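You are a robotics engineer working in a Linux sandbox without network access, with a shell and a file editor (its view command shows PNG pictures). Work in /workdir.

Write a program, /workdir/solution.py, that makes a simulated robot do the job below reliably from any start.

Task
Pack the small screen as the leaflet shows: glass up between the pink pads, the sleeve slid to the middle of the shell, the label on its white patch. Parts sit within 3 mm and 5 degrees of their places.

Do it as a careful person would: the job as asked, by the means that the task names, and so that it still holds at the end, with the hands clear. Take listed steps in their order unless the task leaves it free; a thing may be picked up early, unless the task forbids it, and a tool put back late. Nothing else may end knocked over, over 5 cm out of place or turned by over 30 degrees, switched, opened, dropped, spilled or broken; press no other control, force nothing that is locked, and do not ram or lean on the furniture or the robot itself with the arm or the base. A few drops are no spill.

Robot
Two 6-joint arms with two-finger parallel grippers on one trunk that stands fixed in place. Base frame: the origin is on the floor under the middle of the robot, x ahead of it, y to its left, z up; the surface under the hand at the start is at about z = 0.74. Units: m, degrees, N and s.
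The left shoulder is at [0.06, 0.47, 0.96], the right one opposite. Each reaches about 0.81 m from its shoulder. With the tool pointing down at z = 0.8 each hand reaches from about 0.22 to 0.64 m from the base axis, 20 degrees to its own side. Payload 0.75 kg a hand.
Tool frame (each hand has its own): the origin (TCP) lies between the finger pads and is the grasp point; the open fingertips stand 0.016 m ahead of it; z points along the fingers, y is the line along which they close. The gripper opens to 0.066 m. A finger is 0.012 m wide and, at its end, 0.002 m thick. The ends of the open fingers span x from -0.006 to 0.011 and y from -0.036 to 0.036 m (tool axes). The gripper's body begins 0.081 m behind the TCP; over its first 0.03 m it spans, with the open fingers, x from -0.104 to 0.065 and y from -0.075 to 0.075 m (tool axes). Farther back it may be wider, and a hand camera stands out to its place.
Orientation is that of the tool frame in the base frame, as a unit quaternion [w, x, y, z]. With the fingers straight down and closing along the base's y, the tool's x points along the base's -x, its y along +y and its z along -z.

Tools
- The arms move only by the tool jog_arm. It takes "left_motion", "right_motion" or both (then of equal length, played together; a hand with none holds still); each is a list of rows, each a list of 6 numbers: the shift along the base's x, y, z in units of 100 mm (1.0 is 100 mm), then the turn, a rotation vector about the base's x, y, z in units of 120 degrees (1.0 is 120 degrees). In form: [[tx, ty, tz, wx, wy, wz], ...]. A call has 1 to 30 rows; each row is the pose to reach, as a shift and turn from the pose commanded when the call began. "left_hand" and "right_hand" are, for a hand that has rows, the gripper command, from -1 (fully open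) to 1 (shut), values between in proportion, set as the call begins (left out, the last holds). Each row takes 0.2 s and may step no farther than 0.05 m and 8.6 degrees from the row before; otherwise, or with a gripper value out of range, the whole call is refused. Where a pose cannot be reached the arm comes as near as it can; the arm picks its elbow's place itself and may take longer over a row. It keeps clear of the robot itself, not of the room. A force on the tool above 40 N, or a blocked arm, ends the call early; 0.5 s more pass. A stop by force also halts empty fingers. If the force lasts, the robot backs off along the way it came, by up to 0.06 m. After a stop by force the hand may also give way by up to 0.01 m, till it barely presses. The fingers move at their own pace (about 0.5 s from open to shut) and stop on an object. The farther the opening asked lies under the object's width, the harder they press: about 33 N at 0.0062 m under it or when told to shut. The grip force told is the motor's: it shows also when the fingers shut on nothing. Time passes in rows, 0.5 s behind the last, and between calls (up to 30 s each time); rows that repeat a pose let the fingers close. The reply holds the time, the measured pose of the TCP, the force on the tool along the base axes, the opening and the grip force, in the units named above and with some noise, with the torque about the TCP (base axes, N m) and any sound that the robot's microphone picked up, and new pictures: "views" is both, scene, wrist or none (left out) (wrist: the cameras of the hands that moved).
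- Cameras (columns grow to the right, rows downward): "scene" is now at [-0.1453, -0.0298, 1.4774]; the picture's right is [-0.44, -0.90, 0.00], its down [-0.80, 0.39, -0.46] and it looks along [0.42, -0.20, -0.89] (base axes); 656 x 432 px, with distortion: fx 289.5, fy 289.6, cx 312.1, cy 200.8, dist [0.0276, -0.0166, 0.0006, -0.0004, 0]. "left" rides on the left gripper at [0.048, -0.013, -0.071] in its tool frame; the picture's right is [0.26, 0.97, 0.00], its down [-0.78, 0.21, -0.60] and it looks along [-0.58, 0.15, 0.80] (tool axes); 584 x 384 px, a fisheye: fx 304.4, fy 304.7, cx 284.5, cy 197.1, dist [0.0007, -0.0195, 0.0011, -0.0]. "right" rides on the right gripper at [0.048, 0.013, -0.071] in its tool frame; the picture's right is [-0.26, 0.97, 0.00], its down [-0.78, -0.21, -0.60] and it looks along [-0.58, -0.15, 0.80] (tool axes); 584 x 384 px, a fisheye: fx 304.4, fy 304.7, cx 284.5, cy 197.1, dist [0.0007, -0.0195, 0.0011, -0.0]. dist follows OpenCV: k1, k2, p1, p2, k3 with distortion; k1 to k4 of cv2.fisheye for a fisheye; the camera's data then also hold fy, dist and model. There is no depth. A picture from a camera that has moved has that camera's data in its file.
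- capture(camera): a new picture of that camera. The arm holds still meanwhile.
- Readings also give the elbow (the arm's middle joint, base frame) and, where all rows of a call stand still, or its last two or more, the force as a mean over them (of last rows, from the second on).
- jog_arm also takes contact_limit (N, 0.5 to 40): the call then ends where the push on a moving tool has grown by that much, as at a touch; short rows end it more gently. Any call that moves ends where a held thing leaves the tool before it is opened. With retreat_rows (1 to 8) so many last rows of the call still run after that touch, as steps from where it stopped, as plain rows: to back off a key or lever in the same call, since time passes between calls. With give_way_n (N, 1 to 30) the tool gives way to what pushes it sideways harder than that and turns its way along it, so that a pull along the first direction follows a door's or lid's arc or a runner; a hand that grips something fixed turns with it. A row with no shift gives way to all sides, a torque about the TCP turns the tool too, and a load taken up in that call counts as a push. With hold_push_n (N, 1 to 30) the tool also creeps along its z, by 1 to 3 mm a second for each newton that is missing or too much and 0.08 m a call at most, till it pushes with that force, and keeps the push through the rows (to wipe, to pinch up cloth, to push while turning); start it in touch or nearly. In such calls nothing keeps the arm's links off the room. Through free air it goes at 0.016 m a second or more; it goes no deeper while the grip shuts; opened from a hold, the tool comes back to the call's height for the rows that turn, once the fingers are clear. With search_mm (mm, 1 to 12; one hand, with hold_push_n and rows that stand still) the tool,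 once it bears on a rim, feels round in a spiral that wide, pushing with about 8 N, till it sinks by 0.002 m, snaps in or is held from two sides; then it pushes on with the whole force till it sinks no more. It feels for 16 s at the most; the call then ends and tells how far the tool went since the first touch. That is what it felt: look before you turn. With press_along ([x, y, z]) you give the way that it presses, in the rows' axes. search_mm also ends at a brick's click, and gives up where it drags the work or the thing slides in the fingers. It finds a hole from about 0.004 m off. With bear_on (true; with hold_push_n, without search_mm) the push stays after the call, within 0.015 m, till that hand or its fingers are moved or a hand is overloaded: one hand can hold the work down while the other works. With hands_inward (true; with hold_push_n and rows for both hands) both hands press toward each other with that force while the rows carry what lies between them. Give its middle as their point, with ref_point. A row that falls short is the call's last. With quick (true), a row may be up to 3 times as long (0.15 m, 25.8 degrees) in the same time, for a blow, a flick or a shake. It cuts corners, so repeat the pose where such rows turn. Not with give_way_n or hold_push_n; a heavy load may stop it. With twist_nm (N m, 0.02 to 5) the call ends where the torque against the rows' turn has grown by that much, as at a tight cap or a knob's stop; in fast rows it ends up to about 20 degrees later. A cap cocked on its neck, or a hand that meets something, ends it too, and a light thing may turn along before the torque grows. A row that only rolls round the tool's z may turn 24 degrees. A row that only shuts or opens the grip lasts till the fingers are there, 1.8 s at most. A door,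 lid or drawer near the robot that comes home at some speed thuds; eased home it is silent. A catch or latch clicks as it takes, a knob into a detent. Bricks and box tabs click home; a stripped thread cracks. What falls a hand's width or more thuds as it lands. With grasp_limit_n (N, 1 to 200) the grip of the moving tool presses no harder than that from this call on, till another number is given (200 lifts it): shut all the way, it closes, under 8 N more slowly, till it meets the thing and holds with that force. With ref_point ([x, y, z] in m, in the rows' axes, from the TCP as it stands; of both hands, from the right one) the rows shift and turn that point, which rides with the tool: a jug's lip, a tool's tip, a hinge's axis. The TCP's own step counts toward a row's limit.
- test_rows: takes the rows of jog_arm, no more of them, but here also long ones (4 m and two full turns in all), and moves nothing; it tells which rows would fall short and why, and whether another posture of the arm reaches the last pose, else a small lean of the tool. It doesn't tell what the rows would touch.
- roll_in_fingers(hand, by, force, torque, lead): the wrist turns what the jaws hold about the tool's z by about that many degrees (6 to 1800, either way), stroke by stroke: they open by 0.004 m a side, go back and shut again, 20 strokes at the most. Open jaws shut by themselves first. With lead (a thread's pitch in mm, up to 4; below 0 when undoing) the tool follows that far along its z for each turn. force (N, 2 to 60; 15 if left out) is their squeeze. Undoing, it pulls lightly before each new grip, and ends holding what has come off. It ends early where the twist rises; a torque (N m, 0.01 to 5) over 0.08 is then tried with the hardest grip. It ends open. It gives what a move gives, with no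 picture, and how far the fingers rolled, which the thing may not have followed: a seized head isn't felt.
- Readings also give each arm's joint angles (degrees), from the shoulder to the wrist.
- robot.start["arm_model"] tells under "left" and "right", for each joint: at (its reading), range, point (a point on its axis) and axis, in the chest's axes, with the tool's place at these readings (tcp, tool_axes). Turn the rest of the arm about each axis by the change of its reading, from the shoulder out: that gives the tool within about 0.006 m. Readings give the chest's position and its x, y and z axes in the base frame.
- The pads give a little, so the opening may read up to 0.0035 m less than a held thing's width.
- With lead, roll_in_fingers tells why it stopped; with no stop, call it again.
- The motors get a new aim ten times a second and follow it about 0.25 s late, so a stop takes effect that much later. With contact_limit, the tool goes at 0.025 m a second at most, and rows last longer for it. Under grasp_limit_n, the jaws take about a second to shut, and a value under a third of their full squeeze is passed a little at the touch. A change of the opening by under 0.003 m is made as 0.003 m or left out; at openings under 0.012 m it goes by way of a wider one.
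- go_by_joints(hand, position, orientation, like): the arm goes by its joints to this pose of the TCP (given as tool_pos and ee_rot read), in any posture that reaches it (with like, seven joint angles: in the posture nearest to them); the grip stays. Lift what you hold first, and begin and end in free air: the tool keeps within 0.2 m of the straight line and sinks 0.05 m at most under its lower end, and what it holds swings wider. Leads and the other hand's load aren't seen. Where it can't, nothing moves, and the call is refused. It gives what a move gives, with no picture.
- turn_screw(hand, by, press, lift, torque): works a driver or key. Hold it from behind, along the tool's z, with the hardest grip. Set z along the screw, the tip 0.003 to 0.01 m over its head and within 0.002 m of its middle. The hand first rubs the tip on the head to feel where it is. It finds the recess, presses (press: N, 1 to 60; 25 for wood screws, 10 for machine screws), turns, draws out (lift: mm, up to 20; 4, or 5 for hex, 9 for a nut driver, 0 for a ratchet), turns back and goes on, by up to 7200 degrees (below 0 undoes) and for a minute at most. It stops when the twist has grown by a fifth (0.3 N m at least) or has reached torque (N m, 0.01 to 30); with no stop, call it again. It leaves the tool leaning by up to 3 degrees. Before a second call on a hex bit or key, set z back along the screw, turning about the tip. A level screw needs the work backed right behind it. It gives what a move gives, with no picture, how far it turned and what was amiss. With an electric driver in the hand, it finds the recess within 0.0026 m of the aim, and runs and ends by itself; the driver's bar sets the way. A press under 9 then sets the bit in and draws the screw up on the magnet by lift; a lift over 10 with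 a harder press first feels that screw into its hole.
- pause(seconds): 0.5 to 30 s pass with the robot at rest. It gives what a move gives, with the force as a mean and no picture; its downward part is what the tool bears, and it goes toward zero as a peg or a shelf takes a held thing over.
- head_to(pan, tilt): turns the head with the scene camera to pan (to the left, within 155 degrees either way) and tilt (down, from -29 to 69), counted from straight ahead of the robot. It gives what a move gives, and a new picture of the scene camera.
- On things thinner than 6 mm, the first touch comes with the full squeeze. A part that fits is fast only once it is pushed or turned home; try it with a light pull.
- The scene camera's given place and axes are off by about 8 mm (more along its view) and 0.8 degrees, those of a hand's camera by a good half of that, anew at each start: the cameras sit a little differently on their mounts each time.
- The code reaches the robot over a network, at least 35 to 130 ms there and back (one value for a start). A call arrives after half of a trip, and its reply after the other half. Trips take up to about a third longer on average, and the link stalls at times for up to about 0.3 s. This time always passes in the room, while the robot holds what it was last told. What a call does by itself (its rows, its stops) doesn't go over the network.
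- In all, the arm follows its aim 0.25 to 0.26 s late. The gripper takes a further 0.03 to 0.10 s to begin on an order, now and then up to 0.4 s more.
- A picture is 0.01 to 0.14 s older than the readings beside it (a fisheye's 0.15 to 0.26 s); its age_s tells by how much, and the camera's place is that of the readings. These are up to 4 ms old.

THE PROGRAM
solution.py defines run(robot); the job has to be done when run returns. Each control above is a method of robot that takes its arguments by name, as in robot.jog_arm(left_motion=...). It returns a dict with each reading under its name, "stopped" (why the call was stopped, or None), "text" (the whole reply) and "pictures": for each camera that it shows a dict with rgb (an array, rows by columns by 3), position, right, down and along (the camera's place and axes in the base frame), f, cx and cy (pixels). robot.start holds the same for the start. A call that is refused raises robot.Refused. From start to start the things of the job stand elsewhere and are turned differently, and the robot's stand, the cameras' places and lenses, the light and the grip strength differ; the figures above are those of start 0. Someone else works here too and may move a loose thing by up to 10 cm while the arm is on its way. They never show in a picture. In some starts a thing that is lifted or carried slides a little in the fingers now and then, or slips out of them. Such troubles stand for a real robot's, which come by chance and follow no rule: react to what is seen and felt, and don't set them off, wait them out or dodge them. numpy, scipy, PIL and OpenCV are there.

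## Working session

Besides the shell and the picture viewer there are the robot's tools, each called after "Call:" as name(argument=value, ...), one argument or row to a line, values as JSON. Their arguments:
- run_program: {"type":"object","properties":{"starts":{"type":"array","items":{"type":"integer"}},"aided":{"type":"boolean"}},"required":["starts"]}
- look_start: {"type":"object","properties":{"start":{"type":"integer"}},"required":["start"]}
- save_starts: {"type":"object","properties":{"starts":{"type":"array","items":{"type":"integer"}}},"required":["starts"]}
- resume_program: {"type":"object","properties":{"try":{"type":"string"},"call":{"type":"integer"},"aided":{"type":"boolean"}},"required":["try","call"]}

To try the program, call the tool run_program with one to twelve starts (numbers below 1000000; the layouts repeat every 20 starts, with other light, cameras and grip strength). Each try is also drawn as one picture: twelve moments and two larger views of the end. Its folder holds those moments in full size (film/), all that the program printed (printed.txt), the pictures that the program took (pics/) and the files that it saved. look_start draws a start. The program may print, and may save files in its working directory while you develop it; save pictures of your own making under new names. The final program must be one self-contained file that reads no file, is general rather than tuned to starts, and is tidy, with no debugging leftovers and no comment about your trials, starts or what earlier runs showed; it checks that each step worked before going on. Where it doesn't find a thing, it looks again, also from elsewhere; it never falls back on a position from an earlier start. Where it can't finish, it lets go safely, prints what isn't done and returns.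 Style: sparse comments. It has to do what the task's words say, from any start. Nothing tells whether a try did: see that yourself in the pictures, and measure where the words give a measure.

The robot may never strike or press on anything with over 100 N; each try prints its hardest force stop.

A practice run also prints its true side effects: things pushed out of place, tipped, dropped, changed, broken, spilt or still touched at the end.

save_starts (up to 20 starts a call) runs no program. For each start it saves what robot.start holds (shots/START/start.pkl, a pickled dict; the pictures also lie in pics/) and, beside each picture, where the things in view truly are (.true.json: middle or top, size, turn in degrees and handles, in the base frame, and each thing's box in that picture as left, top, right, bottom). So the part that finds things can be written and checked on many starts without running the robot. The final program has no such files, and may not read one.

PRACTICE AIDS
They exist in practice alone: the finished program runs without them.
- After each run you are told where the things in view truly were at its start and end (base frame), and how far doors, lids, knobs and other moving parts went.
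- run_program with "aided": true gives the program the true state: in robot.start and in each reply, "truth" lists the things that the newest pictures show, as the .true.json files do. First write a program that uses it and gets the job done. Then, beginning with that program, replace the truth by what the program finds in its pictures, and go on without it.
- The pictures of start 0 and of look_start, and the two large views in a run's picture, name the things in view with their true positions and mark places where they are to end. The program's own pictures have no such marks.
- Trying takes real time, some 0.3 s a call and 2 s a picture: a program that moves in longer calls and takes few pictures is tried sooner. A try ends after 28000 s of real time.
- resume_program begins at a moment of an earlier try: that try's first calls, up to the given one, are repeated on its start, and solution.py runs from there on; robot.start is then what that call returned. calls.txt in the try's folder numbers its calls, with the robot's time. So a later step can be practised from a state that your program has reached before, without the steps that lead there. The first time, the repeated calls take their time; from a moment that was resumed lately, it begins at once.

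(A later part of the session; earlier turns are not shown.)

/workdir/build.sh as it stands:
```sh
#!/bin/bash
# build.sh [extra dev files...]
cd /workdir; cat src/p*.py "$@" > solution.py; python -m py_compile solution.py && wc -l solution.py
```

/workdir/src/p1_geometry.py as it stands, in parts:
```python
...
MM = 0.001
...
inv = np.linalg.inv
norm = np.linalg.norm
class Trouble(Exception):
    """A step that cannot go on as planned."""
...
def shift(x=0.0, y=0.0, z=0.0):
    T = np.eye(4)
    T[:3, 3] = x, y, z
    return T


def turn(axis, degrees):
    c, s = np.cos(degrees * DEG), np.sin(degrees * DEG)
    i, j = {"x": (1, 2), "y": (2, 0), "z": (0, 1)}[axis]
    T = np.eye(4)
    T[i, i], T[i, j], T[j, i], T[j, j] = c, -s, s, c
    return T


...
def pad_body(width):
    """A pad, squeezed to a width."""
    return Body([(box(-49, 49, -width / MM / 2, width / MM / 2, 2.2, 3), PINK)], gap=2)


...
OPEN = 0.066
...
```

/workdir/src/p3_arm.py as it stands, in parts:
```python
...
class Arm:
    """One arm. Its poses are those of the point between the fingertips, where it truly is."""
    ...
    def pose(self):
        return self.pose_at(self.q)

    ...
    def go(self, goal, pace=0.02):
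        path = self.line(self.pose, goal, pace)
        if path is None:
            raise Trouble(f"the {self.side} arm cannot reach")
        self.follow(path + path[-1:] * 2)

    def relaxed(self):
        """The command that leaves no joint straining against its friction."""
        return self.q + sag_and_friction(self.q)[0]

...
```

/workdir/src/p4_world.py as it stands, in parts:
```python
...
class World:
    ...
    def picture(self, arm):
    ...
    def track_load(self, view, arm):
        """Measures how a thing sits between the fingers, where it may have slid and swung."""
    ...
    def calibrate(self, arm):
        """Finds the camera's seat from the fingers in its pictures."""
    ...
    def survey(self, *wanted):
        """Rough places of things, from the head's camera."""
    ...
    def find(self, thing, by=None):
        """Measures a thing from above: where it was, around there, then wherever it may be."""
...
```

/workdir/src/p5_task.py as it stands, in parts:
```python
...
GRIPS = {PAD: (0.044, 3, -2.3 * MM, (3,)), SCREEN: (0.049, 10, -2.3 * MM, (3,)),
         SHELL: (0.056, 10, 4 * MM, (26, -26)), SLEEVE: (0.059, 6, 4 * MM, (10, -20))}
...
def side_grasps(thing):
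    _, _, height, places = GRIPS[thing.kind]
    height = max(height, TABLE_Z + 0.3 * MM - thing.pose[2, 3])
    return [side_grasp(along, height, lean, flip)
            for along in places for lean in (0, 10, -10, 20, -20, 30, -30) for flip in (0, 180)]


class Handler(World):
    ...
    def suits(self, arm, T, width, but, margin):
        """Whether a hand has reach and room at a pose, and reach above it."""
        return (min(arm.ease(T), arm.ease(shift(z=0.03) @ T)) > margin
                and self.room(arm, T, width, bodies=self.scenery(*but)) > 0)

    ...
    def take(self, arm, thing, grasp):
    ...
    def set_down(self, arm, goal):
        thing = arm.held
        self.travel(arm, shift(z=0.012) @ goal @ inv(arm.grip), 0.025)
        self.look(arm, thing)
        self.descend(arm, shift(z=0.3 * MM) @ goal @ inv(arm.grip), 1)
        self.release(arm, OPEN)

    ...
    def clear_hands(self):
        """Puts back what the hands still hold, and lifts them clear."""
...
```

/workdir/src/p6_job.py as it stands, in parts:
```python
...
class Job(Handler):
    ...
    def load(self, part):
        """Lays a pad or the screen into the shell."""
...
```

```bash
cd /workdir; cat dev/hook.py dev/x5.py dev/x3.py dev/x2.py dev/n.sh dev/sub.py dev/show.py; ls runs | tail -20
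```

```text
import pickle, time, traceback, os
LOG = []; FITS = []; REPLAY = globals().get('REPLAY')
class Rec:
    def __init__(s, r):
        s.r = r; s.start = r.start; s.Refused = r.Refused; s.n = 0; LOG.append(('start', {}, r.start))
    def __getattr__(s, n):
        def f(**k):
            o = getattr(s.r, n)(**k); s.n += 1; LOG.append((n, k, o)); return o
        return f
def note(*a):
    with open('notes.txt', 'a') as f: print('[%d]' % REC.n, *a, file=f)
def sv(T): return '(%.1f %.1f %.1f | %.1f %.1f %.1f)' % (*T[:3, 3] * 1000, *Rotation.from_matrix(T[:3, :3]).as_euler('xyz', degrees=True))
_fit = Fit.__init__
def _fit2(s, view, body, guess, *a, **k):
    _fit(s, view, body, guess, *a, **k)
    if hasattr(s, 'pixels'): FITS.append((REC.n, s.pixels, s.hits, s.good))
    World.lastfit = s
Fit.__init__ = _fit2
_absorb = World.absorb
def _absorb2(s, arm, thing, fit, *a, **k):
    before = thing.pose; cam = arm.pose @ arm.camera; m = cam @ fit.T @ from_twist(fit.rest)
    ok = _absorb(s, arm, thing, fit, *a, **k)
    LOG.append(('fit', dict(side=arm.side, name=thing.name, T=fit.T, n=REC.n, ok=ok, q=arm.q, cam=arm.camera, width=arm.width, pose=thing.pose), None))
    note('   ', arm.side[0], thing.name.ljust(10), 'q %.2f n %3d d %3.0f chi %5.1f' % (fit.quality, fit.count, norm(fit.T[:3, 3]) * 1000, s.surprise), 'inn', sv(inv(before) @ m), sv(thing.pose) if ok else 'REJECTED')
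    return ok
World.absorb = _absorb2
_tl = World.track_load
def _tl2(s, view, holder):
    g = holder.grip; ok = _tl(s, view, holder); f = World.lastfit
    note('    load', holder.held.name, 'q %.2f n %d' % (f.quality, f.count), 'inn', sv(inv(g) @ holder.grip), 'grip', sv(inv(holder.grip)) if ok else 'FAILED')
    return ok
World.track_load = _tl2
_settle = Arm.settle
def _settle2(s, goal, *a, **k):
    n = REC.n; ok = _settle(s, goal, *a, **k)
    note('    settle', s.side[0], REC.n - n, 'off', sv(inv(goal) @ s.pose))
    return ok
Arm.settle = _settle2
_sink = Arm.sink_to
def _sink2(s, h):
    n = REC.n; p = s.pose; _sink(s, h)
    note('    sink', s.side[0], REC.n - n, 'off %.1f' % ((s.pose[2, 3] - h) * 1000), 'moved', sv(inv(p) @ s.pose))
Arm.sink_to = _sink2
_open = Arm.open_to
def _open2(s, width, *a, **k):
    p = s.pose; _open(s, width, *a, **k)
    note('    open', s.side[0], '%.1f -> %.1f f %.1f' % (width * 1000, s.width * 1000, s.squeeze), 'moved', (s.pose - p)[:3, 3] * 1000)
Arm.open_to = _open2
_look = World.look
def _look2(s, arm, *wanted):
    ok = _look(s, arm, *wanted)
    cam = arm.pose @ arm.camera
    LOG.append(('dev', dict(kind='look', n=REC.n, side=arm.side, width=arm.width, cam=cam, tip=arm.pose, wanted=[t.name for t in wanted], poses={t.name: t.pose for t in s.lying()}), None))
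    note('look', arm.side, [t.name for t in wanted], 'ok' if ok else 'MISSING q %.2f n %d' % (World.lastfit.quality, World.lastfit.count), sv(arm.pose), 'dq', arm.errors[:6], 'z %.1f' % (arm.errors[6] * 1000))
    return ok
World.look = _look2
_run = run
def run(robot):
    global REC
    np.set_printoptions(precision=2, suppress=True, linewidth=170)
    REC = Rec(robot)
    try: _run(REC)
    except Exception: note(traceback.format_exc()); print(traceback.format_exc()[-700:])
    finally: pickle.dump(LOG, open('log.pkl', 'wb')); pickle.dump(FITS, open('fits.pkl', 'wb'))
_refine = World.refine
def _refine2(s, arm, thing):
    ok = _refine(s, arm, thing)
    if not ok: note('    refine failed q %.2f n %d' % (World.lastfit.quality, World.lastfit.count))
    return ok
World.refine = _refine2


def run(robot):
    w=Job(robot); a=w.left
    w.calibrate(a); w.survey(w.rest,w.block,*w.parts,w.shell,w.sleeve); w.find(w.rest)
    plain=Arm.open_to; mode=[0,0]
    def opener(s,width,force=None):
        plain(s,*(mode if force else (width,)))
    Arm.open_to=opener
    def cycle(p,width,force):
        mode[:]=width*MM,force
        GRIPS[p.kind]=(0.045,3,-4.5*MM,(3,))
        w.find(p); g=[g for g in side_grasps(p) if w.suits(a,p.pose@g,OPEN,(p,),1)][0]
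        w.take(a,p,g); home=p.pose; out=['ask %d F%g:'%(width,force)]
        def m(tag):
            p.body=pad_body(a.width); ok=w.track_load(w.picture(a),a); t=inv(a.grip); e=Rotation.from_matrix(a.grip[:3,:3]@g[:3,:3]).as_euler('xyz',degrees=True)
            out.append('%s %.1f/%.0f%s (%.1f %.1fN)'%(tag,t[2,3]*1000,e[1],'' if ok else '?',a.width*1000,a.squeeze))
        try:
            m('shut'); a.go(shift(z=0.016)@a.pose,0.02); m('up')
            P=a.pose; a.go(shift(0.02,0,0)@P@turn('z',40),0.025); a.go(P,0.025); m('back')
            w.set_down(a,home)
        finally: print(' '.join(out))
    for i,(width,f) in enumerate(((47,200),(46,200),(45,200),(44,200),(0,1),(42,200),(46,200),(45,200),(44,200),(0,1.5))):
        try: w.clear_hands(); cycle(w.parts[2*(i%2)],width,f)
        except Exception as e: print('  !',e)


def run(robot):
    w=Job(robot)
    w.get_ready()
    for p in w.parts: w.attempt(w.load,p)
    w.slide()


def pinch(beta,gamma,flip):
    return shift(-38*MM,0,45.8*MM)@turn('z',gamma)@turn('y',90+beta)@turn('z',90*flip)
def snap(w,tag):
    a=w.right
    a.picture(); w.left.picture(); note('snap',tag,sv(a.pose),'w %.1f f %.1f'%(a.width*1000,a.squeeze))
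def watch(w,point,yaw=-60,dist=0.13,lean=45):
    a=w.left
    for d in (0,0.03,0.06,0.09,0.12,0.15):
        for y in (yaw,yaw-15,yaw+15,yaw-30):
            T=shift(*point)@turn('z',y)@turn('y',-lean)@shift(-0.35*(dist+d),0,dist+d)@DOWN
            if a.ease(T)>3 and w.room(a,T)>0.015: w.travel(a,T); return
    note('no watch')
def run(robot):
    w=World(robot); T=w.things; a=w.right
    for x in w.arms: w.calibrate(x)
    w.survey(*T.values())
    B=T['block']; S=T['sleeve']
    for t in (S,B):
        w.find(t)
        for h,dy in ((0.1,-50),(0.09,50),(0.05,0)):
            w.view_from(a,t.pose[:3,3]+[0,0,t.body.corners[:,2].max()],h,wrap(yaw_of(t.pose),180)+dy,t)
    beta=40; P=pinch(beta,0,1)
    a.open_to(0.034)
    w.travel(a,B.pose@P@shift(z=-0.04))
    watch(w,B.pose[:3,3]+[0,0,0.045],-45); w.look(a,B); snap(w,'before')
    a.go(B.pose@P@shift(z=-0.015),0.01); w.look(a,B)
    a.go(B.pose@P,0.006,0.5*MM); snap(w,'around')
    a.open_to(0.012); snap(w,'half')
    a.open_to(0,20); snap(w,'shut')
    w.left_B=B
    for s in (10,20,30,40,55):
        a.go(B.pose@shift(0.45*s*MM,0,0.89*s*MM)@P,0.004); snap(w,'peel %d'%s)
    Q=S.pose if abs(wrap(yaw_of(S.pose)))<90 else S.pose@turn('z',180)
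    Q=Q@shift(LABEL_OUT,0,SLEEVE_H-BLOCK_H)
    w.park(w.left); w.travel(a,Q@shift(5*MM,0,45*MM)@P,0.02); watch(w,S.pose[:3,3]+[0,0,0.02]); snap(w,'over')
    a.go(Q@shift(8.4*MM,0,28*MM)@P,0.006,0.5*MM); snap(w,'near')
    for th in (40,30,20,10,4):
        a.go(Q@shift(36*MM*(1-np.cos(th*DEG)),0,36*MM*np.sin(th*DEG))@P,0.004); snap(w,'lay %d'%th)
    a.open_to(0.006); snap(w,'open')
    for d in (5,12,20,35):
        a.go(Q@shift(-d*MM,0,(3+d*0.2)*MM)@P,0.004); snap(w,'back %d'%d)
    w.travel(w.left,w.parking(w.left)); w.view_from(a,S.pose[:3,3]+[0,0,0.017],0.05,0,S)
#!/bin/bash
# n.sh run a b : notes between calls a and b, compact
awk -v a=${2:-0} -v b=${3:-99999} '{n=substr($1,2)+0; if ($1 ~ /^\[/) p=(n>=a && n<=b); if (p) print}' /workdir/runs/$1/notes.txt | grep -vE '^\[[0-9]*\] look.* ok | rest  |open . 66' | sed -E 's/ +/ /g; s/ dq .*//' | cut -c1-135
def sub(p,*pairs):
    p='/workdir/src/'+p; s=open(p).read()
    for a,b in pairs:
        assert a in s,(p,a)
        s=s.replace(a,b)
    open(p,'w').write(s)
def between(p,a,b):
    s=open('/workdir/src/'+p).read(); i=s.index(a); return s[i:s.index(b,i)]
# show.py run n1 n2 ... [s=scale] [c=cols] [crop=x0,y0,x1,y1] [raw]
import sys,pickle,cv2,numpy as np,glob
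from mont import mont
run=glob.glob('/workdir/runs/'+sys.argv[1])[0]; o=dict(a.split('=') for a in sys.argv[2:] if '=' in a)
L=[l for l in pickle.load(open(run+'/log.pkl','rb')) if l[0] not in('dev','fit')]; F=pickle.load(open(run+'/fits.pkl','rb'))
s=float(o.get('s',0.8)); ims=[]; have=[i for i,l in enumerate(L) if i and l[2].get('pictures')]
ns=[]
for a in sys.argv[2:]:
    if a.isdigit(): ns.append(min(have,key=lambda i:abs(i-int(a))))
    elif '-' in a and '=' not in a: x,y=map(int,a.split('-')); ns+=[i for i in have if x<=i<=y]
for n in ns:
  for cam,p in L[n][2]['pictures'].items():
    im=cv2.resize(np.asarray(p['rgb'])[...,::-1],None,fx=s,fy=s,interpolation=cv2.INTER_CUBIC if s>1 else cv2.INTER_AREA)
    if 'g' in o: im=(255*(im/255.)**float(o['g'])).astype(np.uint8)
    if 'raw' not in sys.argv:
        for k,px,hit,good in F:
            if k==n:
                for u,h in zip(px,hit): cv2.circle(im,tuple(((u+.5)*s-.5).round().astype(int).tolist()),1,((0,255,0) if good else (255,200,0)) if h else (0,0,255),-1)
    if cam!='scene': im=im[::-1,::-1].copy()
    if 'crop' in o: c=[int(int(v)*s) for v in o['crop'].split(',')]; im=im[c[1]:c[3],c[0]:c[2]].copy()
    cv2.putText(im,f'{n} {cam}',(3,14),0,0.5,(0,255,255),1); ims.append(im)
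mont(ims,'/workdir/v/'+o.get('o','a')+'.png',int(o.get('c',3))); print(ns)
013_start18
013_start3
013_start9
014_start12
015_start12
016_start12
017_start12
018_start12
019_start12
020_start12
021_start12
022_start12
022_start2
023_start12
023_start2
024_start12
024_start2
024_start4
025_start12
025_start4
```

View /workdir/start0/pics/000_scene.png

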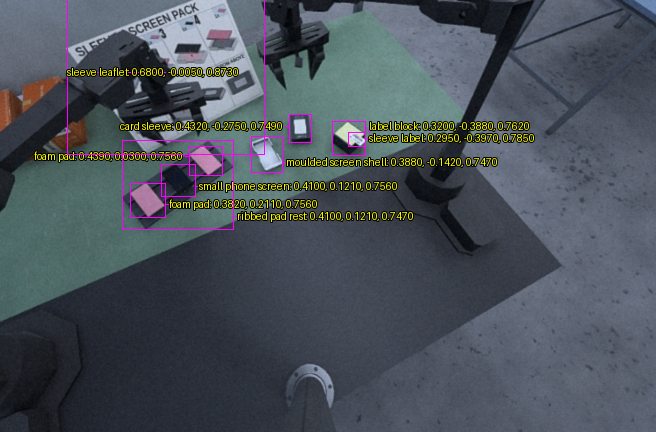

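```bash
cd /workdir; cat runs/025_start12/printed.txt; cat runs/025_start4/printed.txt; python - <<'E'
import pickle
L=[l for l in pickle.load(open('runs/025_start12/log.pkl','rb')) if l[0] not in('dev','fit')]
for i,(n,k,o) in enumerate(L):
    if o and o.get('stopped'):
        print(i,n,{a:b for a,b in k.items() if 'motion' not in a},o['stopped']); print(o['text'][:900]); print()
        break
for i,(n,k,o) in enumerate(L):
    if o and o.get('stopped'):
        print(i,n,{a:b for a,b in k.items() if 'motion' not in a},o['stopped'],o['left_width'],o['left_grip_force'], '| next', L[i+1][0] if i+1<len(L) else None, L[i+1][2].get('left_width') if i+1<len(L) else None)
E
```

```text
  ! the left arm was stopped: stopped in row 4 (left hand): the held thing left the tool; the commanded pose is now the measured one
  ! the left arm was stopped: stopped in row 4 (left hand): the held thing left the tool; the commanded pose is now the measured one
  ! the left arm was stopped: stopped in row 4 (left hand): the held thing left the tool; the commanded pose is now the measured one
  ! the left arm was stopped: stopped in row 3 (left hand): the held thing left the tool; the commanded pose is now the measured one
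ask 0 F1: shut -3.8/2 (44.9 1.5N) up -3.8/2 (44.9 1.3N)
  ! the left arm was stopped: stopped in row 10 (left hand): the held thing left the tool; the commanded pose is now the measured one
  ! the left arm was stopped: stopped in row 4 (left hand): the held thing left the tool; the commanded pose is now the measured one
  ! the left arm was stopped: stopped in row 4 (left hand): the held thing left the tool; the commanded pose is now the measured one
  ! the left arm was stopped: stopped in row 3 (left hand): the held thing left the tool; the commanded pose is now the measured one
  ! the left arm was stopped: stopped in row 4 (left hand): the held thing left the tool; the commanded pose is now the measured one
ask 0 F1.5: shut 0.6/-0 (44.9 2.1N) up 0.7/-0 (44.9 1.9N) back 0.7/-0 (44.9 2.1N)
ask 47 F200: shut -3.9/0 (45.9 1.3N) up -4.0/0 (45.9 1.4N) back -4.0/0 (45.9 1.8N)
  ! the left arm was stopped: stopped in row 3 (left hand): the held thing left the tool; the commanded pose is now the measured one
  ! the left arm was stopped: stopped in row 4 (left hand): the held thing left the tool; the commanded pose is now the measured one
  ! the left arm was stopped: stopped in row 3 (left hand): the held thing left the tool; the commanded pose is now the measured one
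  ! the first pad is not between the fingers
  ! the left arm was stopped: stopped in row 5 (left hand): the held thing left the tool; the commanded pose is now the measured one
  ! the left arm was stopped: stopped in row 4 (left hand): the held thing left the tool; the commanded pose is now the measured one
  ! the left arm was stopped: stopped in row 4 (left hand): the held thing left the tool; the commanded pose is now the measured one
  ! the left arm was stopped: stopped in row 3 (left hand): the held thing left the tool; the commanded pose is now the measured one
  ! the left arm was stopped: stopped in row 8 (left hand): the held thing left the tool; the commanded pose is now the measured one
28 jog_arm {'left_hand': -0.4242424242424241, 'grasp_limit_n': 200} stopped in row 4 (left hand): the held thing left the tool; the commanded pose is now the measured one
t: 38.8
left_tool_pos: [0.3354, 0.125, 0.7674]
left_ee_rot: [0.004, -0.037, 0.999, -0.016]
left_ft_force: [0.6, 0.1, -1.0]
left_mean force: [0.47, -0.29, -0.22]
left_torque: [-0.05, -0.02, -0.03]
left_width: 0.0456
left_grip_force: 1.5
left_joint angles: [51.1, 34.3, 0.0, 99.4, 1.1, 44.5, 54.6]
left_elbow: [0.197, 0.3, 1.174]
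right_tool_pos: [0.3315, -0.4687, 0.9852]
right_ee_rot: [-0.002, -0.001, 1.0, 0.0]
right_ft_force: [-0.6, 0.4, -0.1]
right_mean force: [-0.43, 0.32, 0.37]
right_torque: [-0.04, -0.03, 0.01]
right_width: 0.066
right_grip_force: 0.0
right_joint angles: [0.2, -14.4, 0.0, 119.9, 0.0, 74.7, 0.1]
right_elbow: [0.0429, -0.47, 1.2649]
left joints allow a turn about the tool's z of: [230.0, -120.0]
chest position: [-0.0002, 0.0, 0.9599]
chest axes: [[1.0, 0.0, 0.0], [0.0, 1.0, 0.0], [0.0, 0.0, 1.0]]
head pan, tilt: [0.0, 52.0]
stopped in row 4 (left hand): the held thing lef

28 jog_arm {'left_hand': -0.4242424242424241, 'grasp_limit_n': 200} stopped in row 4 (left hand): the held thing left the tool; the commanded pose is now the measured one 0.0456 1.5 | next jog_arm 0.0657
71 jog_arm {'left_hand': -0.3939393939393938, 'grasp_limit_n': 200} stopped in row 4 (left hand): the held thing left the tool; the commanded pose is now the measured one 0.0445 2.2 | next jog_arm 0.066
97 jog_arm {'left_hand': -0.36363636363636354, 'grasp_limit_n': 200} stopped in row 4 (left hand): the held thing left the tool; the commanded pose is now the measured one 0.0426 2.6 | next jog_arm 0.0657
139 jog_arm {'left_hand': -0.33333333333333326, 'grasp_limit_n': 200} stopped in row 3 (left hand): the held thing left the tool; the commanded pose is now the measured one 0.0415 3.4 | next jog_arm 0.066
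169 jog_arm {} stopped in row 10 (left hand): the held thing left the tool; the commanded pose is now the measured one 0.0273 0.0 | next jog_arm 0.0657
212 jog_arm {'left_hand': -0.2727272727272727, 'grasp_limit_n': 200} stopped in row 4 (left hand): the held thing left the tool; the commanded pose is now the measured one 0.0404 3.6 | next jog_arm 0.066
255 jog_arm {'left_hand': -0.3939393939393938, 'grasp_limit_n': 200} stopped in row 4 (left hand): the held thing left the tool; the commanded pose is now the measured one 0.0447 1.7 | next jog_arm 0.0657
298 jog_arm {'left_hand': -0.36363636363636354, 'grasp_limit_n': 200} stopped in row 3 (left hand): the held thing left the tool; the commanded pose is now the measured one 0.0432 2.7 | next jog_arm 0.066
329 jog_arm {'left_hand': -0.33333333333333326, 'grasp_limit_n': 200} stopped in row 4 (left hand): the held thing left the tool; the commanded pose is now the measured one 0.0441 0.3 | next jog_arm 0.066
```

```bash
cd /workdir; grep -h "open " runs/025_start12/notes.txt | head -8; grep -h "open " runs/024_start2/notes.txt | head -5; dev/n.sh 025_start12 140 175; cat runs/024_start*/printed.txt
```

```text
[4]     open l 45.0 -> 45.0 f 0.0 moved [-0.43  0.1  -0.09]
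[6]     open l 20.0 -> 20.0 f 0.1 moved [-0.37 -0.07  0.82]
[8]     open l 66.0 -> 65.9 f 0.0 moved [-0.51 -0.03  0.  ]
[18]     open l 66.0 -> 65.9 f 0.0 moved [ 0.91 -1.24  0.12]
[29]     open l 66.0 -> 65.7 f 0.1 moved [ 0.54 -1.01  1.49]
[34]     open l 66.0 -> 65.7 f 0.1 moved [ 1.2  -2.36  4.41]
[72]     open l 66.0 -> 66.0 f 0.0 moved [ 2.07 -1.55  1.46]
[77]     open l 66.0 -> 66.0 f 0.0 moved [ 2.09 -0.56  2.66]
[4]     open l 45.0 -> 45.1 f 0.0 moved [ 0.   0.1 -0.1]
[6]     open l 20.0 -> 20.0 f 0.1 moved [-0.03 -0.11  0.13]
[8]     open l 66.0 -> 65.6 f 0.1 moved [-0.03 -0.08  0.08]
[16]     open l 66.0 -> 65.6 f 0.0 moved [0.07 0.16 0.39]
[26]     open l 0.0 -> 44.0 f 2.9 moved [ 1.01 -1.29  0.61]
[144] l second pad q 0.97 n 100 d 282 chi 225.9 inn (2.3 -6.6 -1.6 | 1.3 0.2 1.5) REJECTED
[144] l first pad q 1.00 n 197 d 210 chi 92.3 inn (2.3 -2.9 -0.0 | -0.6 0.2 -0.4) REJECTED
[144] l first pad q 1.00 n 197 d 210 chi 92.2 inn (2.3 -2.9 -0.0 | -0.6 0.2 -0.4) REJECTED
[144] l first pad q 1.00 n 197 d 210 chi 0.3 inn (-1.5 1.0 3.9 | -0.4 0.1 -2.5) (338.3 127.8 753.9 | -0.4 0.1 3.5)
[148] l second pad q 0.99 n 74 d 237 chi 137.2 inn (2.5 -4.9 -2.6 | 4.2 -0.0 1.4) REJECTED
[148] l first pad q 1.00 n 146 d 138 chi 0.9 inn (0.4 0.3 0.0 | 0.4 -0.3 -0.0) (338.1 127.8 753.8 | -0.1 -0.1 3.5)
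[151] l first pad q 1.00 n 137 d 116 chi 1.6 inn (-0.5 -0.1 -0.0 | -0.0 0.1 0.1) (337.8 127.7 753.8 | -0.1 -0.0 3.5)
[160] settle l 8 off (0.8 -1.8 -1.7 | 0.4 -0.8 -0.5)
[164] sink l 4 off 0.4 moved (-3.7 -2.9 4.4 | 0.5 -0.6 0.2)
[165] open l 0.0 -> 44.9 f 1.5 moved [ 1.53 -1.04 0.66]
[166] load first pad q 1.00 n 108 inn (-0.3 0.1 0.3 | -0.0 -0.2 0.0) grip (2.4 -0.1 -3.8 | -178.9 1.6 180.0)
[168] load first pad q 1.00 n 108 inn (-0.0 -0.0 0.0 | 0.0 0.0 -0.0) grip (2.4 -0.1 -3.8 | -178.9 1.6 -180.0)
[174] l second pad q 1.00 n 199 d 217 chi 530.0 inn (1.8 -8.1 0.0 | 0.2 0.4 1.3) REJECTED
[174] l second pad q 1.00 n 199 d 217 chi 0.2 inn (-1.3 -0.8 3.9 | 0.2 0.4 0.5) (327.7 304.9 753.9 | 0.1 0.4 6.5)
first  F3 d2: w 44.5 plan -1.8 shut -1.8,-1.0/-1 up4 -1.6,-0.4/-2 up16 -1.7,-0.4/-2 wait -1.7,-0.4/-2 out -1.6,-0.5/-2 back -1.6,-0.5/-2
screen F10 d2: w 48.4 plan -1.8 shut -0.9,-2.2/0 up4 -0.9,-2.2/0 up16 -0.9,-2.2/0 wait -0.9,-2.2/0 out -0.9,-2.2/0 back -0.9,-2.2/0
first  F8 d5: w 43.0 plan -4.0 shut -1.9,-4.2/0 up4 -1.6,-0.4/-5 up16 -1.5,-0.2/-5 wait -1.6,-0.2/-5 out -1.7,-0.7/-4 back -1.3,5.6/-4
screen F20 d5: w 48.1 plan -5.0 shut -0.5,-5.2/0 up4 -0.5,-5.2/0 up16 -0.5,-5.2/0 wait -0.5,-5.2/0 out -0.6,-0.5/1 back -0.5,-0.4/1
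first  F3 d5: w 43.7 plan -4.8 shut -1.4,-4.7/-0 up4 -1.5,-4.6/-0 up16 -1.5,-4.6/-0 wait -1.5,-4.6/-0 out -1.4,-4.6/-0 back -1.5,-4.6/-0
screen F10 d5: w 48.4 plan -5.2 shut -2.0,-5.7/0 up4 -2.0,-5.7/0 up16 -2.0,-5.7/0 wait -2.0,-5.7/0 out -2.0,-5.7/0 back -2.0,-5.7/0
first  F8 d2: w 43.3 plan -2.1 shut -2.2,-1.8/-1 up4 -13.6,6.3/0 up16 -13.3,6.0/0 wait -2.1,6.0/0 out -1.5,5.0/-6 back -1.4,5.0/-6
  ! the left arm was stopped: stopped in row 4 (left hand): the held thing left the tool; the commanded pose is now the measured one
first  F3 d2: w 44.0 plan -1.7 shut -5.8,-1.9/-0 up4 -5.8,-2.0/-0 up16 -5.7,-2.0/-0 wait -5.7,-2.0/-0 out -5.7,-2.1/-0 back -5.6,0.8/3
screen F10 d2: w 48.3 plan -1.9 shut -4.0,-2.4/0 up4 -4.0,-2.4/0 up16 -4.0,-2.4/0 wait -4.0,-2.4/0 out -4.0,-2.4/0 back -4.0,-2.4/0
first  F8 d5: w 43.5 plan -4.6 shut -6.0,-4.2/-1 up4 -6.3,-1.4/-4 up16 -6.3,-1.5/-4 wait -6.3,-1.5/-4 out -6.1,0.7/-3
  ! the left arm was stopped: stopped in row 20 (left hand): the held thing left the tool; the commanded pose is now the measured one
  ! the screen is not between the fingers
  ! list index out of range
  ! the screen is not between the fingers
  ! the first pad is not between the fingers
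first  F3 d2: w 43.9 plan -2.6 shut -1.1,-2.5/0 up4 -1.1,-2.4/-0 up16 -1.1,-2.4/-0 wait -1.1,-2.4/-0 out -1.1,-2.5/-0 back -1.1,-2.4/-0
screen F10 d2: w 48.4 plan -1.6 shut -1.8,-1.7/0 up4 -1.8,-1.7/0 up16 -1.7,-1.7/0 wait -1.7,-1.6/0 out -1.7,-1.7/0 back -1.7,-1.7/0
first  F8 d5: w 43.9 plan -4.9 shut -2.7,-4.9/-0 up4 -3.4,0.9/-7 up16 -3.4,4.5/-0 wait -3.4,4.4/-0 out -3.4,1.0/-7 back -3.4,4.4/-0
screen F20 d5: w 48.1 plan -4.5 shut -2.2,-4.6/0 up4 -2.2,-4.6/0 up16 -2.1,-4.7/0 wait -2.1,-4.6/0 out -2.1,-4.8/0 back -2.2,-4.5/0
first  F3 d5: w 45.0 plan -4.5 shut -3.5,-4.3/-0 up4 -4.1,1.9/-6 up16 -4.1,1.6/-5 wait -4.1,1.6/-5 out -4.1,1.3/-5 back -4.1,1.6/-5
screen F10 d5: w 48.4 plan -5.7 shut -1.6,-6.1/0 up4 -1.6,-6.1/0 up16 -1.6,-6.1/0 wait -1.5,-6.1/0 out -1.5,-6.2/0 back -1.5,-6.1/0
first  F8 d2: w 44.1 plan -5.8 shut -3.5,-5.4/-0 up4 -4.4,0.2/-6 up16 -4.4,0.7/-6 wait -4.4,0.5/-6 out -4.4,0.3/-6 back -4.4,0.6/-6
```

```bash
cd /workdir; cat > dev/x5.py <<'E'


def run(robot):
    w=Job(robot); a=w.left
    w.calibrate(a); w.survey(w.rest,w.block,*w.parts,w.shell,w.sleeve); w.find(w.rest)
    plain=Arm.open_to; mode=[0,0]; alarms=[0]
    play=Arm.play
    def tolerant(s,commands,**o):
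        for i in range(4):
            try: return play(s,commands,**o)
            except Trouble as e:
                if 'left the tool' not in str(e): raise
                alarms[0]+=1
                if s.width<0.04: raise
                k=int(np.argmin([norm(c-s.relaxed()) for c in commands])); commands=commands[min(k,len(commands)-2):]
    Arm.play=tolerant
    def opener(s,width,force=None):
        plain(s,*(mode if force else (width,)))
    Arm.open_to=opener
    def cycle(p,width,force):
        mode[:]=width*MM,force; alarms[0]=0
        GRIPS[p.kind]=(0.045,3,-2.5*MM,(3,))
        w.find(p)
        if p.pose[2,3]<0.75: raise Trouble('low')
        g=[g for g in side_grasps(p) if w.suits(a,p.pose@g,OPEN,(p,),1)][0]
        w.take(a,p,g); home=p.pose; out=['%d/%g w%.1f f%.1f:'%(width,force,a.width*1000,a.squeeze)]
        def m(tag):
            p.body=pad_body(a.width); ok=w.track_load(w.picture(a),a); t=inv(a.grip); e=Rotation.from_matrix(a.grip[:3,:3]@g[:3,:3]).as_euler('xyz',degrees=True)
            out.append('%s%.1f/%.0f%s%s'%(tag,t[2,3]*1000,e[1],'' if ok else '?','!'*alarms[0])); alarms[0]=0
        try:
            m(''); a.go(shift(z=0.012)@a.pose,0.01); m('up ')
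            P=a.pose
            for k in range(2):
                a.go(shift(0.03,0,0)@P@turn('z',40),0.025); a.go(P,0.025); m('')
            w.set_down(a,home)
        finally: print(' '.join(out))
    modes=[(0,1.5),(47,5),(0,2),(48,5),(46,5),(47,2),(0,2.5),(45,3)]
    k=int(abs(robot.start['left_tool_pos'][0])*1e4)%8
    for i,(width,f) in enumerate(modes[k:]+modes[:k]):
        for p in (w.parts[2*(i%2)],w.parts[2-2*(i%2)]):
            try: w.clear_hands(); cycle(p,width,f); break
            except Exception as e:
                if str(e)!='low': print('  !',str(e)[:70])
E
./build.sh dev/x5.py dev/hook.py
```

```text
1384 solution.py
```

Call:
run_program(
  starts=[2,4,12,7],
)

```text
start 2: the program ran to its end; ended at 815 s after 540 calls; force stops 0; side effects: none; picture: runs/026_start2/film.png
truly, at the start (base frame, m): moulded screen shell middle [0.364, -0.063, 0.747], turned -175.0 degrees; foam pad middle [0.393, 0.128, 0.756], turned -22.0 degrees; small phone screen middle [0.427, 0.216, 0.756], turned -22.0 degrees; foam pad middle [0.462, 0.305, 0.756], turned -22.0 degrees; card sleeve middle [0.43, -0.239, 0.749], turned -26.0 degrees; sleeve label middle [0.416, -0.428, 0.785], turned 11.0 degrees; label block middle [0.442, -0.423, 0.762], turned -79.0 degrees; ribbed pad rest middle [0.427, 0.216, 0.747], turned -112.0 degrees; sleeve leaflet middle [0.689, -0.028, 0.873], turned -86.0 degrees
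truly, at the end (base frame, m): moulded screen shell middle [0.364, -0.063, 0.747], turned -175.0 degrees; foam pad middle [0.431, 0.127, 0.755], turned -123.0 degrees; small phone screen middle [0.427, 0.216, 0.756], turned -22.0 degrees; foam pad middle [0.458, 0.29, 0.756], turned -24.0 degrees; card sleeve middle [0.43, -0.239, 0.749], turned -26.0 degrees; sleeve label middle [0.416, -0.428, 0.785], turned 11.0 degrees; ribbed pad rest middle [0.427, 0.216, 0.747], turned -112.0 degrees; label block middle [0.442, -0.423, 0.762], turned -79.0 degrees; sleeve leaflet middle [0.689, -0.028, 0.873], turned -86.0 degrees; sealed ampelvo carton middle [0.817, 0.435, 0.791], turned -93.0 degrees
0/1.5 w48.1 f1.1: -1.8/-0 up -0.3/0 0.5/0 0.5/0
47/5 w46.2 f1.1: -2.6/-0 up -2.6/-0 -2.6/-0 -2.6/-0
0/2 w44.8 f1.9: -2.2/0 up -2.3/1 0.0/2
  ! the left arm was stopped: stopped in row 4 (left hand): the held thing
  ! the second pad is not between the fingers
48/5 w48.1 f0.0: 8.5/-4 up 28.8/-6 40.9/-3 40.8/-3
46/5 w45.1 f0.0: -1.9/5 up 17.5/4 25.1/4 26.3/4
47/2 w47.8 f0.1: 15.0/-8? up 15.0/-8? 15.0/-8? 15.0/-8?
  ! row 1 steps farther than a row can; nothing moved
  ! the second pad is not between the fingers
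45/3 w45.1 f0.1: 9.5/-2 up 25.3/-9 35.5/-8 35.1/-8

start 4: the program ran to its end; ended at 550 s after 436 calls; force stops 0; side effects: none; picture: runs/026_start4/film.png
truly, at the start (base frame, m): moulded screen shell middle [0.437, -0.071, 0.747], turned -48.0 degrees; foam pad middle [0.436, 0.07, 0.756], turned 12.0 degrees; small phone screen middle [0.416, 0.162, 0.756], turned 12.0 degrees; foam pad middle [0.395, 0.255, 0.756], turned 12.0 degrees; card sleeve middle [0.284, -0.12, 0.749], turned -118.0 degrees; sleeve label middle [0.31, -0.373, 0.785], turned -10.0 degrees; label block middle [0.337, -0.378, 0.762], turned -100.0 degrees; ribbed pad rest middle [0.416, 0.162, 0.747], turned -78.0 degrees; sleeve leaflet middle [0.672, -0.158, 0.873], turned -77.0 degrees
truly, at the end (base frame, m): moulded screen shell middle [0.437, -0.071, 0.747], turned -48.0 degrees; foam pad middle [0.445, 0.063, 0.756], turned 12.0 degrees; small phone screen middle [0.416, 0.162, 0.756], turned 12.0 degrees; foam pad middle [0.411, 0.246, 0.756], turned 11.0 degrees; card sleeve middle [0.284, -0.12, 0.749], turned -118.0 degrees; sleeve label middle [0.31, -0.373, 0.785], turned -10.0 degrees; ribbed pad rest middle [0.416, 0.162, 0.747], turned -78.0 degrees; sleeve leaflet middle [0.672, -0.158, 0.873], turned -77.0 degrees; label block middle [0.337, -0.378, 0.762], turned -100.0 degrees
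47/2 w47.3 f1.4: 1.5/-0! up 1.3/0 1.4/0 1.5/-0
  ! the second pad is not between the fingers
0/2.5 w42.9 f4.5: -0.4/0 up -0.2/1 -0.4/1 -0.3/1
45/3 w45.4 f1.5: 2.3/0! up 2.2/0 2.3/0 2.2/0
0/1.5 w44.9 f1.7: 0.5/2 up 0.9/2 0.9/2 0.9/2
47/5 w46.9 f0.8: 0.0/1! up -0.0/1 -0.0/1 -0.0/1
  ! the second pad is not between the fingers
0/2 w41.5 f0.3: -1.3/2 up 2.0/0 1.5/1 1.6/1
48/5 w48.0 f1.3: -0.4/-0 up -0.0/-0 0.7/-0 0.8/-0
46/5 w45.1 f0.1: -0.1/2 up 16.9/2 22.1/4 22.8/3
  ! the left arm cannot reach
  ! the left arm has no free way

start 12: the program ran to its end; ended at 515 s after 404 calls; force stops 0; side effects: none; picture: runs/026_start12/film.png
truly, at the start (base frame, m): moulded screen shell middle [0.382, -0.034, 0.747], turned 167.0 degrees; foam pad middle [0.336, 0.126, 0.756], turned 3.0 degrees; small phone screen middle [0.33, 0.221, 0.756], turned 3.0 degrees; foam pad middle [0.325, 0.316, 0.756], turned 3.0 degrees; card sleeve middle [0.43, -0.217, 0.749], turned -169.0 degrees; sleeve label middle [0.53, -0.309, 0.785], turned -34.0 degrees; label block middle [0.552, -0.324, 0.762], turned -124.0 degrees; ribbed pad rest middle [0.33, 0.221, 0.747], turned -87.0 degrees; sleeve leaflet middle [0.631, 0.078, 0.873], turned -70.0 degrees
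truly, at the end (base frame, m): moulded screen shell middle [0.382, -0.034, 0.747], turned 167.0 degrees; foam pad middle [0.375, 0.11, 0.755], turned -27.0 degrees; small phone screen middle [0.33, 0.221, 0.756], turned 3.0 degrees; foam pad middle [0.338, 0.315, 0.756], turned 4.0 degrees; card sleeve middle [0.43, -0.217, 0.749], turned -169.0 degrees; sleeve label middle [0.53, -0.309, 0.785], turned -34.0 degrees; ribbed pad rest middle [0.33, 0.221, 0.747], turned -87.0 degrees; sleeve leaflet middle [0.631, 0.078, 0.873], turned -70.0 degrees; label block middle [0.552, -0.324, 0.762], turned -124.0 degrees; sealed ampelvo carton middle [0.767, 0.485, 0.791], turned -93.0 degrees
0/2.5 w44.1 f2.3: -2.0/0 up -2.3/1 -2.3/1 -2.3/1
45/3 w45.4 f1.2: -1.1/0!!! up -1.1/0 -1.1/0 -1.1/0
0/1.5 w44.9 f1.9: -1.5/1 up -1.6/1 -1.6/1 -1.6/1
47/5 w46.9 f0.8: -1.2/0 up -1.0/-0 -1.0/-0 -1.0/-0
0/2 w44.2 f2.9: -0.4/1 up -0.7/2
  ! the left arm was stopped: stopped in row 7 (left hand): the held thing
  ! the second pad is not between the fingers
48/5 w48.6 f0.1: 4.6/-0 up 15.0/14 21.8/19 36.4/3
46/5 w46.5 f0.0: 0.6/1 up 9.4/18 18.5/21 30.7/3
47/2 w46.7 f0.0: 2.7/1 up 21.3/0 30.6/2 29.7/2

start 7: the program ran to its end; ended at 883 s after 499 calls; force stops 0; side effects: none; picture: runs/026_start7/film.png
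truly, at the start (base frame, m): moulded screen shell middle [0.358, 0.054, 0.747], turned 158.0 degrees; foam pad middle [0.374, 0.223, 0.756], turned -4.0 degrees; small phone screen middle [0.381, 0.318, 0.756], turned -4.0 degrees; foam pad middle [0.388, 0.412, 0.756], turned -4.0 degrees; card sleeve middle [0.335, -0.092, 0.749], turned 146.0 degrees; sleeve label middle [0.463, -0.233, 0.785], turned 38.0 degrees; ribbed pad rest middle [0.381, 0.318, 0.747], turned -94.0 degrees; sleeve leaflet middle [0.593, 0.11, 0.873], turned -95.0 degrees; label block middle [0.484, -0.216, 0.762], turned -52.0 degrees
truly, at the end (base frame, m): moulded screen shell middle [0.358, 0.054, 0.747], turned 158.0 degrees; foam pad middle [0.38, 0.217, 0.756], turned -4.0 degrees; small phone screen middle [0.381, 0.318, 0.756], turned -4.0 degrees; foam pad middle [0.388, 0.413, 0.756], turned -5.0 degrees; card sleeve middle [0.335, -0.092, 0.749], turned 146.0 degrees; sleeve label middle [0.463, -0.233, 0.785], turned 38.0 degrees; ribbed pad rest middle [0.381, 0.318, 0.747], turned -94.0 degrees; sleeve leaflet middle [0.593, 0.11, 0.873], turned -95.0 degrees; label block middle [0.484, -0.216, 0.762], turned -52.0 degrees; sealed ampelvo carton middle [0.767, 0.535, 0.791], turned -93.0 degrees
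0/2 w44.2 f2.2: -1.8/-0 up -1.9/-0 -1.9/0 -1.9/0
48/5 w49.3 f0.0: -2.1/-1 up 10.0/-1 9.3/-1 8.8/-1
46/5 w46.1 f1.3: -3.8/-1! up -3.8/-1 -3.8/-1 -3.9/-1
47/2 w48.0 f0.0: 14.4/-8 up 32.9/-9 40.9/-10 39.2/-10
0/2.5 w43.5 f5.6: 0.6/-2 up -0.5/-1 -0.4/-1 -0.4/-1
45/3 w43.5 f0.0: 6.8/-1 up 18.2/-11 27.5/-11 24.9/-13
0/1.5 w43.8 f5.8: 1.6/-2 up 0.5/-1 0.5/-1 0.5/-1
47/5 w47.7 f0.0: 11.1/-11 up 31.2/-12 37.7/-13 40.0/-13
```

```bash
cd /workdir; grep -E "open l 4|open l 0|sink|settle|load" runs/026_start7/notes.txt | sed -E 's/ +/ /g' | cut -c1-130 | head -70
```

```text
[4] open l 45.0 -> 45.1 f 0.1 moved [-1.15 -0.53 -0.29]
[25] settle l 0 off (0.5 1.1 -1.7 | -0.3 0.3 -0.0)
[27] sink l 2 off 0.5 moved (-1.7 -1.0 4.1 | 0.3 -0.4 0.0)
[28] open l 0.0 -> 44.2 f 2.2 moved [ 1.24 -1.11 0.7 ]
[29] load first pad q 1.00 n 146 inn (-0.9 0.0 0.5 | 0.0 0.0 0.2) grip (-3.3 0.0 -1.8 | 179.8 -0.1 179.9)
[31] load first pad q 1.00 n 146 inn (-0.0 -0.0 0.1 | 0.0 0.1 -0.0) grip (-3.2 0.0 -1.9 | 179.8 -0.0 179.9)
[40] load first pad q 1.00 n 146 inn (-0.0 -0.0 0.0 | -0.0 0.0 0.0) grip (-3.2 0.1 -1.9 | 179.8 0.0 179.9)
[49] load first pad q 1.00 n 146 inn (-0.0 0.0 -0.0 | 0.0 -0.0 -0.0) grip (-3.2 0.0 -1.9 | 179.8 0.0 179.9)
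[51] load first pad q 1.00 n 146 inn (-0.0 -0.0 0.0 | 0.0 0.0 0.0) grip (-3.2 0.1 -1.9 | 179.8 0.0 179.9)
[54] settle l 2 off (0.3 -0.3 1.0 | 0.2 0.1 0.1)
[58] sink l 4 off 0.2 moved (0.6 0.0 1.8 | 0.0 0.2 0.0)
[70] settle l 0 off (-0.8 -0.1 -1.5 | 0.1 -0.2 -0.0)
[72] sink l 2 off -0.1 moved (3.0 0.4 4.6 | -0.1 0.8 0.1)
[73] open l 48.0 -> 49.3 f 0.0 moved [0.56 0.23 0.2 ]
[74] load second pad q 1.00 n 137 inn (0.7 0.3 -0.3 | 0.5 0.5 -0.3) grip (2.3 -0.3 -2.1 | 179.4 -1.0 0.1)
[76] load second pad q 1.00 n 174 inn (0.2 -0.6 -12.1 | -0.1 0.2 -0.5) grip (2.1 0.3 10.0 | 179.5 -1.2 0.5)
[79] load second pad q 1.00 n 172 inn (-0.2 -0.5 0.7 | -0.0 -0.2 0.3) grip (2.3 0.9 9.3 | 179.5 -1.0 0.2)
[82] load second pad q 1.00 n 180 inn (1.8 -0.7 0.5 | 0.1 -0.1 -0.2) grip (0.5 1.6 8.8 | 179.3 -0.9 0.5)
[84] load second pad q 1.00 n 206 inn (1.4 -0.6 -9.2 | 0.1 -0.0 -0.1) grip (-0.9 2.2 18.0 | 179.3 -0.9 0.6)
[88] settle l 3 off (-0.3 -0.2 0.1 | -0.1 0.0 -0.2)
[92] sink l 4 off 0.3 moved (3.2 0.6 2.7 | -0.2 0.9 0.1)
[107] settle l 1 off (0.5 1.2 -0.4 | -0.2 0.3 0.2)
[109] sink l 2 off -1.1 moved (-0.7 -1.1 4.6 | 0.3 -0.1 -0.2)
[111] open l 46.0 -> 46.1 f 1.3 moved [ 2.95 -2.09 2.81]
[112] load first pad q 1.00 n 148 inn (-2.7 -0.0 3.0 | 0.4 0.1 0.0) grip (-4.3 -0.0 -3.8 | -180.0 -0.8 -180.0)
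[114] load first pad q 1.00 n 145 inn (-0.0 -0.0 0.1 | 0.1 0.0 0.0) grip (-4.2 0.0 -3.8 | -179.9 -0.7 -180.0)
[123] load first pad q 1.00 n 147 inn (-0.0 0.0 -0.1 | -0.0 -0.1 -0.0) grip (-4.2 -0.0 -3.8 | -179.9 -0.8 -180.0)
[132] load first pad q 1.00 n 144 inn (-0.0 -0.0 0.1 | 0.0 0.1 0.0) grip (-4.2 0.0 -3.9 | -179.9 -0.7 -180.0)
[135] load first pad q 1.00 n 146 inn (0.0 -0.0 -0.0 | -0.1 -0.0 -0.0) grip (-4.2 0.0 -3.8 | -180.0 -0.7 -180.0)
[148] settle l 12 off (-0.8 -0.4 0.6 | -0.2 -0.5 -0.3)
[152] sink l 4 off -0.0 moved (2.7 0.9 2.4 | 0.1 0.1 0.1)
[192] settle l 25 off (-20.3 -3.0 -7.8 | -1.9 -1.7 1.0)
[196] sink l 4 off 9.6 moved (2.0 -0.9 1.2 | -3.4 9.1 -1.3)
[197] open l 47.0 -> 48.0 f 0.0 moved [ 6.63 -2.82 9.9 ]
[198] load second pad q 1.00 n 100 inn (1.2 -5.6 2.4 | 0.0 0.1 -0.1) grip (-25.0 5.6 14.4 | 173.8 -8.0 1.3)
[200] load second pad q 1.00 n 105 inn (5.3 0.4 -18.9 | 0.7 0.8 -0.4) grip (-30.8 5.4 32.9 | 173.0 -8.8 1.8)
[203] load second pad q 1.00 n 96 inn (4.1 1.3 -8.6 | 0.4 0.9 -0.4) grip (-35.5 4.2 40.9 | 172.6 -9.7 2.3)
[206] load second pad q 1.00 n 97 inn (0.6 -0.8 1.7 | 0.1 -0.1 0.2) grip (-36.0 5.2 39.2 | 172.5 -9.5 2.1)
[210] load second pad q 0.93 n 98 inn (5.6 1.0 -15.5 | 1.9 -0.2 0.2) grip (-41.4 6.2 54.7 | 170.6 -9.3 2.3)
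[228] settle l 17 off (-0.6 -0.0 -1.7 | -2.2 0.6 -0.8)
[232] sink l 4 off 10.3 moved (-4.9 -4.9 -7.8 | -3.2 7.1 -0.3)
[251] settle l 4 off (1.5 1.3 -1.0 | -0.5 0.3 0.2)
[253] sink l 2 off -0.6 moved (-0.3 -0.4 4.6 | 0.2 -0.2 0.1)
[254] open l 0.0 -> 43.5 f 5.6 moved [ 2.25 -1.43 2.92]
[255] load first pad q 1.00 n 141 inn (-0.7 0.1 -0.7 | -0.3 -1.0 -1.0) grip (-6.8 -0.2 0.6 | 179.2 -1.7 -179.3)
[257] load first pad q 1.00 n 118 inn (-0.2 -0.2 1.0 | 0.8 1.0 0.4) grip (-6.6 0.0 -0.5 | 180.0 -0.7 -179.7)
[266] load first pad q 1.00 n 119 inn (-0.0 0.0 -0.0 | 0.1 -0.0 0.0) grip (-6.6 0.0 -0.4 | -179.9 -0.7 -179.7)
[275] load first pad q 1.00 n 119 inn (-0.0 0.0 -0.0 | -0.0 -0.0 0.0) grip (-6.6 0.0 -0.4 | -180.0 -0.7 -179.8)
[278] load first pad q 1.00 n 118 inn (-0.0 -0.0 0.0 | -0.1 0.1 0.0) grip (-6.6 0.0 -0.5 | 180.0 -0.7 -179.8)
[282] settle l 3 off (-0.7 -0.4 -0.1 | 0.2 0.5 -0.2)
[285] sink l 3 off -0.0 moved (1.0 0.4 3.2 | 0.0 0.2 0.2)
[325] settle l 25 off (0.2 -5.1 -0.8 | -1.0 0.9 -2.7)
[329] sink l 4 off 8.3 moved (-0.1 1.7 -4.5 | -3.6 7.9 -1.2)
[330] open l 45.0 -> 43.5 f 0.0 moved [ 2.86 -0.21 7.25]
[331] load second pad q 0.72 n 130 inn (-1.6 -0.4 6.1 | -0.6 -8.9 0.3) grip (1.3 0.3 6.8 | 175.7 -1.1 3.9)
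[333] load second pad q 0.63 n 137 inn (0.3 1.1 -11.5 | 0.2 10.0 -0.6) grip (-2.2 -0.7 18.2 | 174.7 -11.0 4.7)
[336] load second pad q 0.66 n 140 inn (4.1 -0.7 -9.3 | -2.8 -0.3 0.2) grip (-6.1 -1.2 27.5 | 177.5 -10.9 3.9)
[339] load second pad q 0.72 n 160 inn (-0.3 -0.1 2.5 | 0.8 1.6 -0.7) grip (-6.5 -0.9 24.9 | 176.6 -12.4 4.8)
[342] load second pad q 0.71 n 161 inn (-1.4 2.4 -2.9 | 0.0 1.0 -0.2) grip (-5.6 -3.2 27.7 | 176.4 -13.4 5.1)
[368] settle l 25 off (-0.2 -3.8 -0.5 | -1.7 0.7 0.3)
[372] sink l 4 off 10.2 moved (-1.5 -3.8 -8.0 | -3.4 7.3 -0.7)
[389] settle l 2 off (1.2 0.8 -1.0 | -0.3 0.6 0.2)
[390] sink l 1 off 0.2 moved (-0.9 -0.9 3.8 | 0.4 -0.5 -0.0)
[391] open l 0.0 -> 43.8 f 5.8 moved [ 1.97 -1.13 2.83]
[392] load first pad q 1.00 n 140 inn (0.9 0.1 -1.0 | -0.4 -1.0 -0.7) grip (-7.4 -0.2 1.6 | 179.5 -1.7 -179.6)
[394] load first pad q 1.00 n 117 inn (-0.2 -0.2 1.0 | 0.8 1.2 0.4) grip (-7.2 0.1 0.5 | -179.7 -0.5 179.9)
[403] load first pad q 1.00 n 117 inn (0.0 0.0 -0.1 | 0.1 -0.0 -0.0) grip (-7.2 0.1 0.5 | -179.6 -0.6 180.0)
[412] load first pad q 1.00 n 117 inn (-0.0 -0.0 -0.0 | -0.0 0.0 -0.0) grip (-7.2 0.1 0.5 | -179.6 -0.5 180.0)
[415] load first pad q 1.00 n 117 inn (-0.0 -0.0 0.0 | 0.0 0.0 0.0) grip (-7.2 0.1 0.5 | -179.5 -0.5 179.9)
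[419] settle l 3 off (-0.2 0.1 0.1 | -0.0 0.1 0.0)
```

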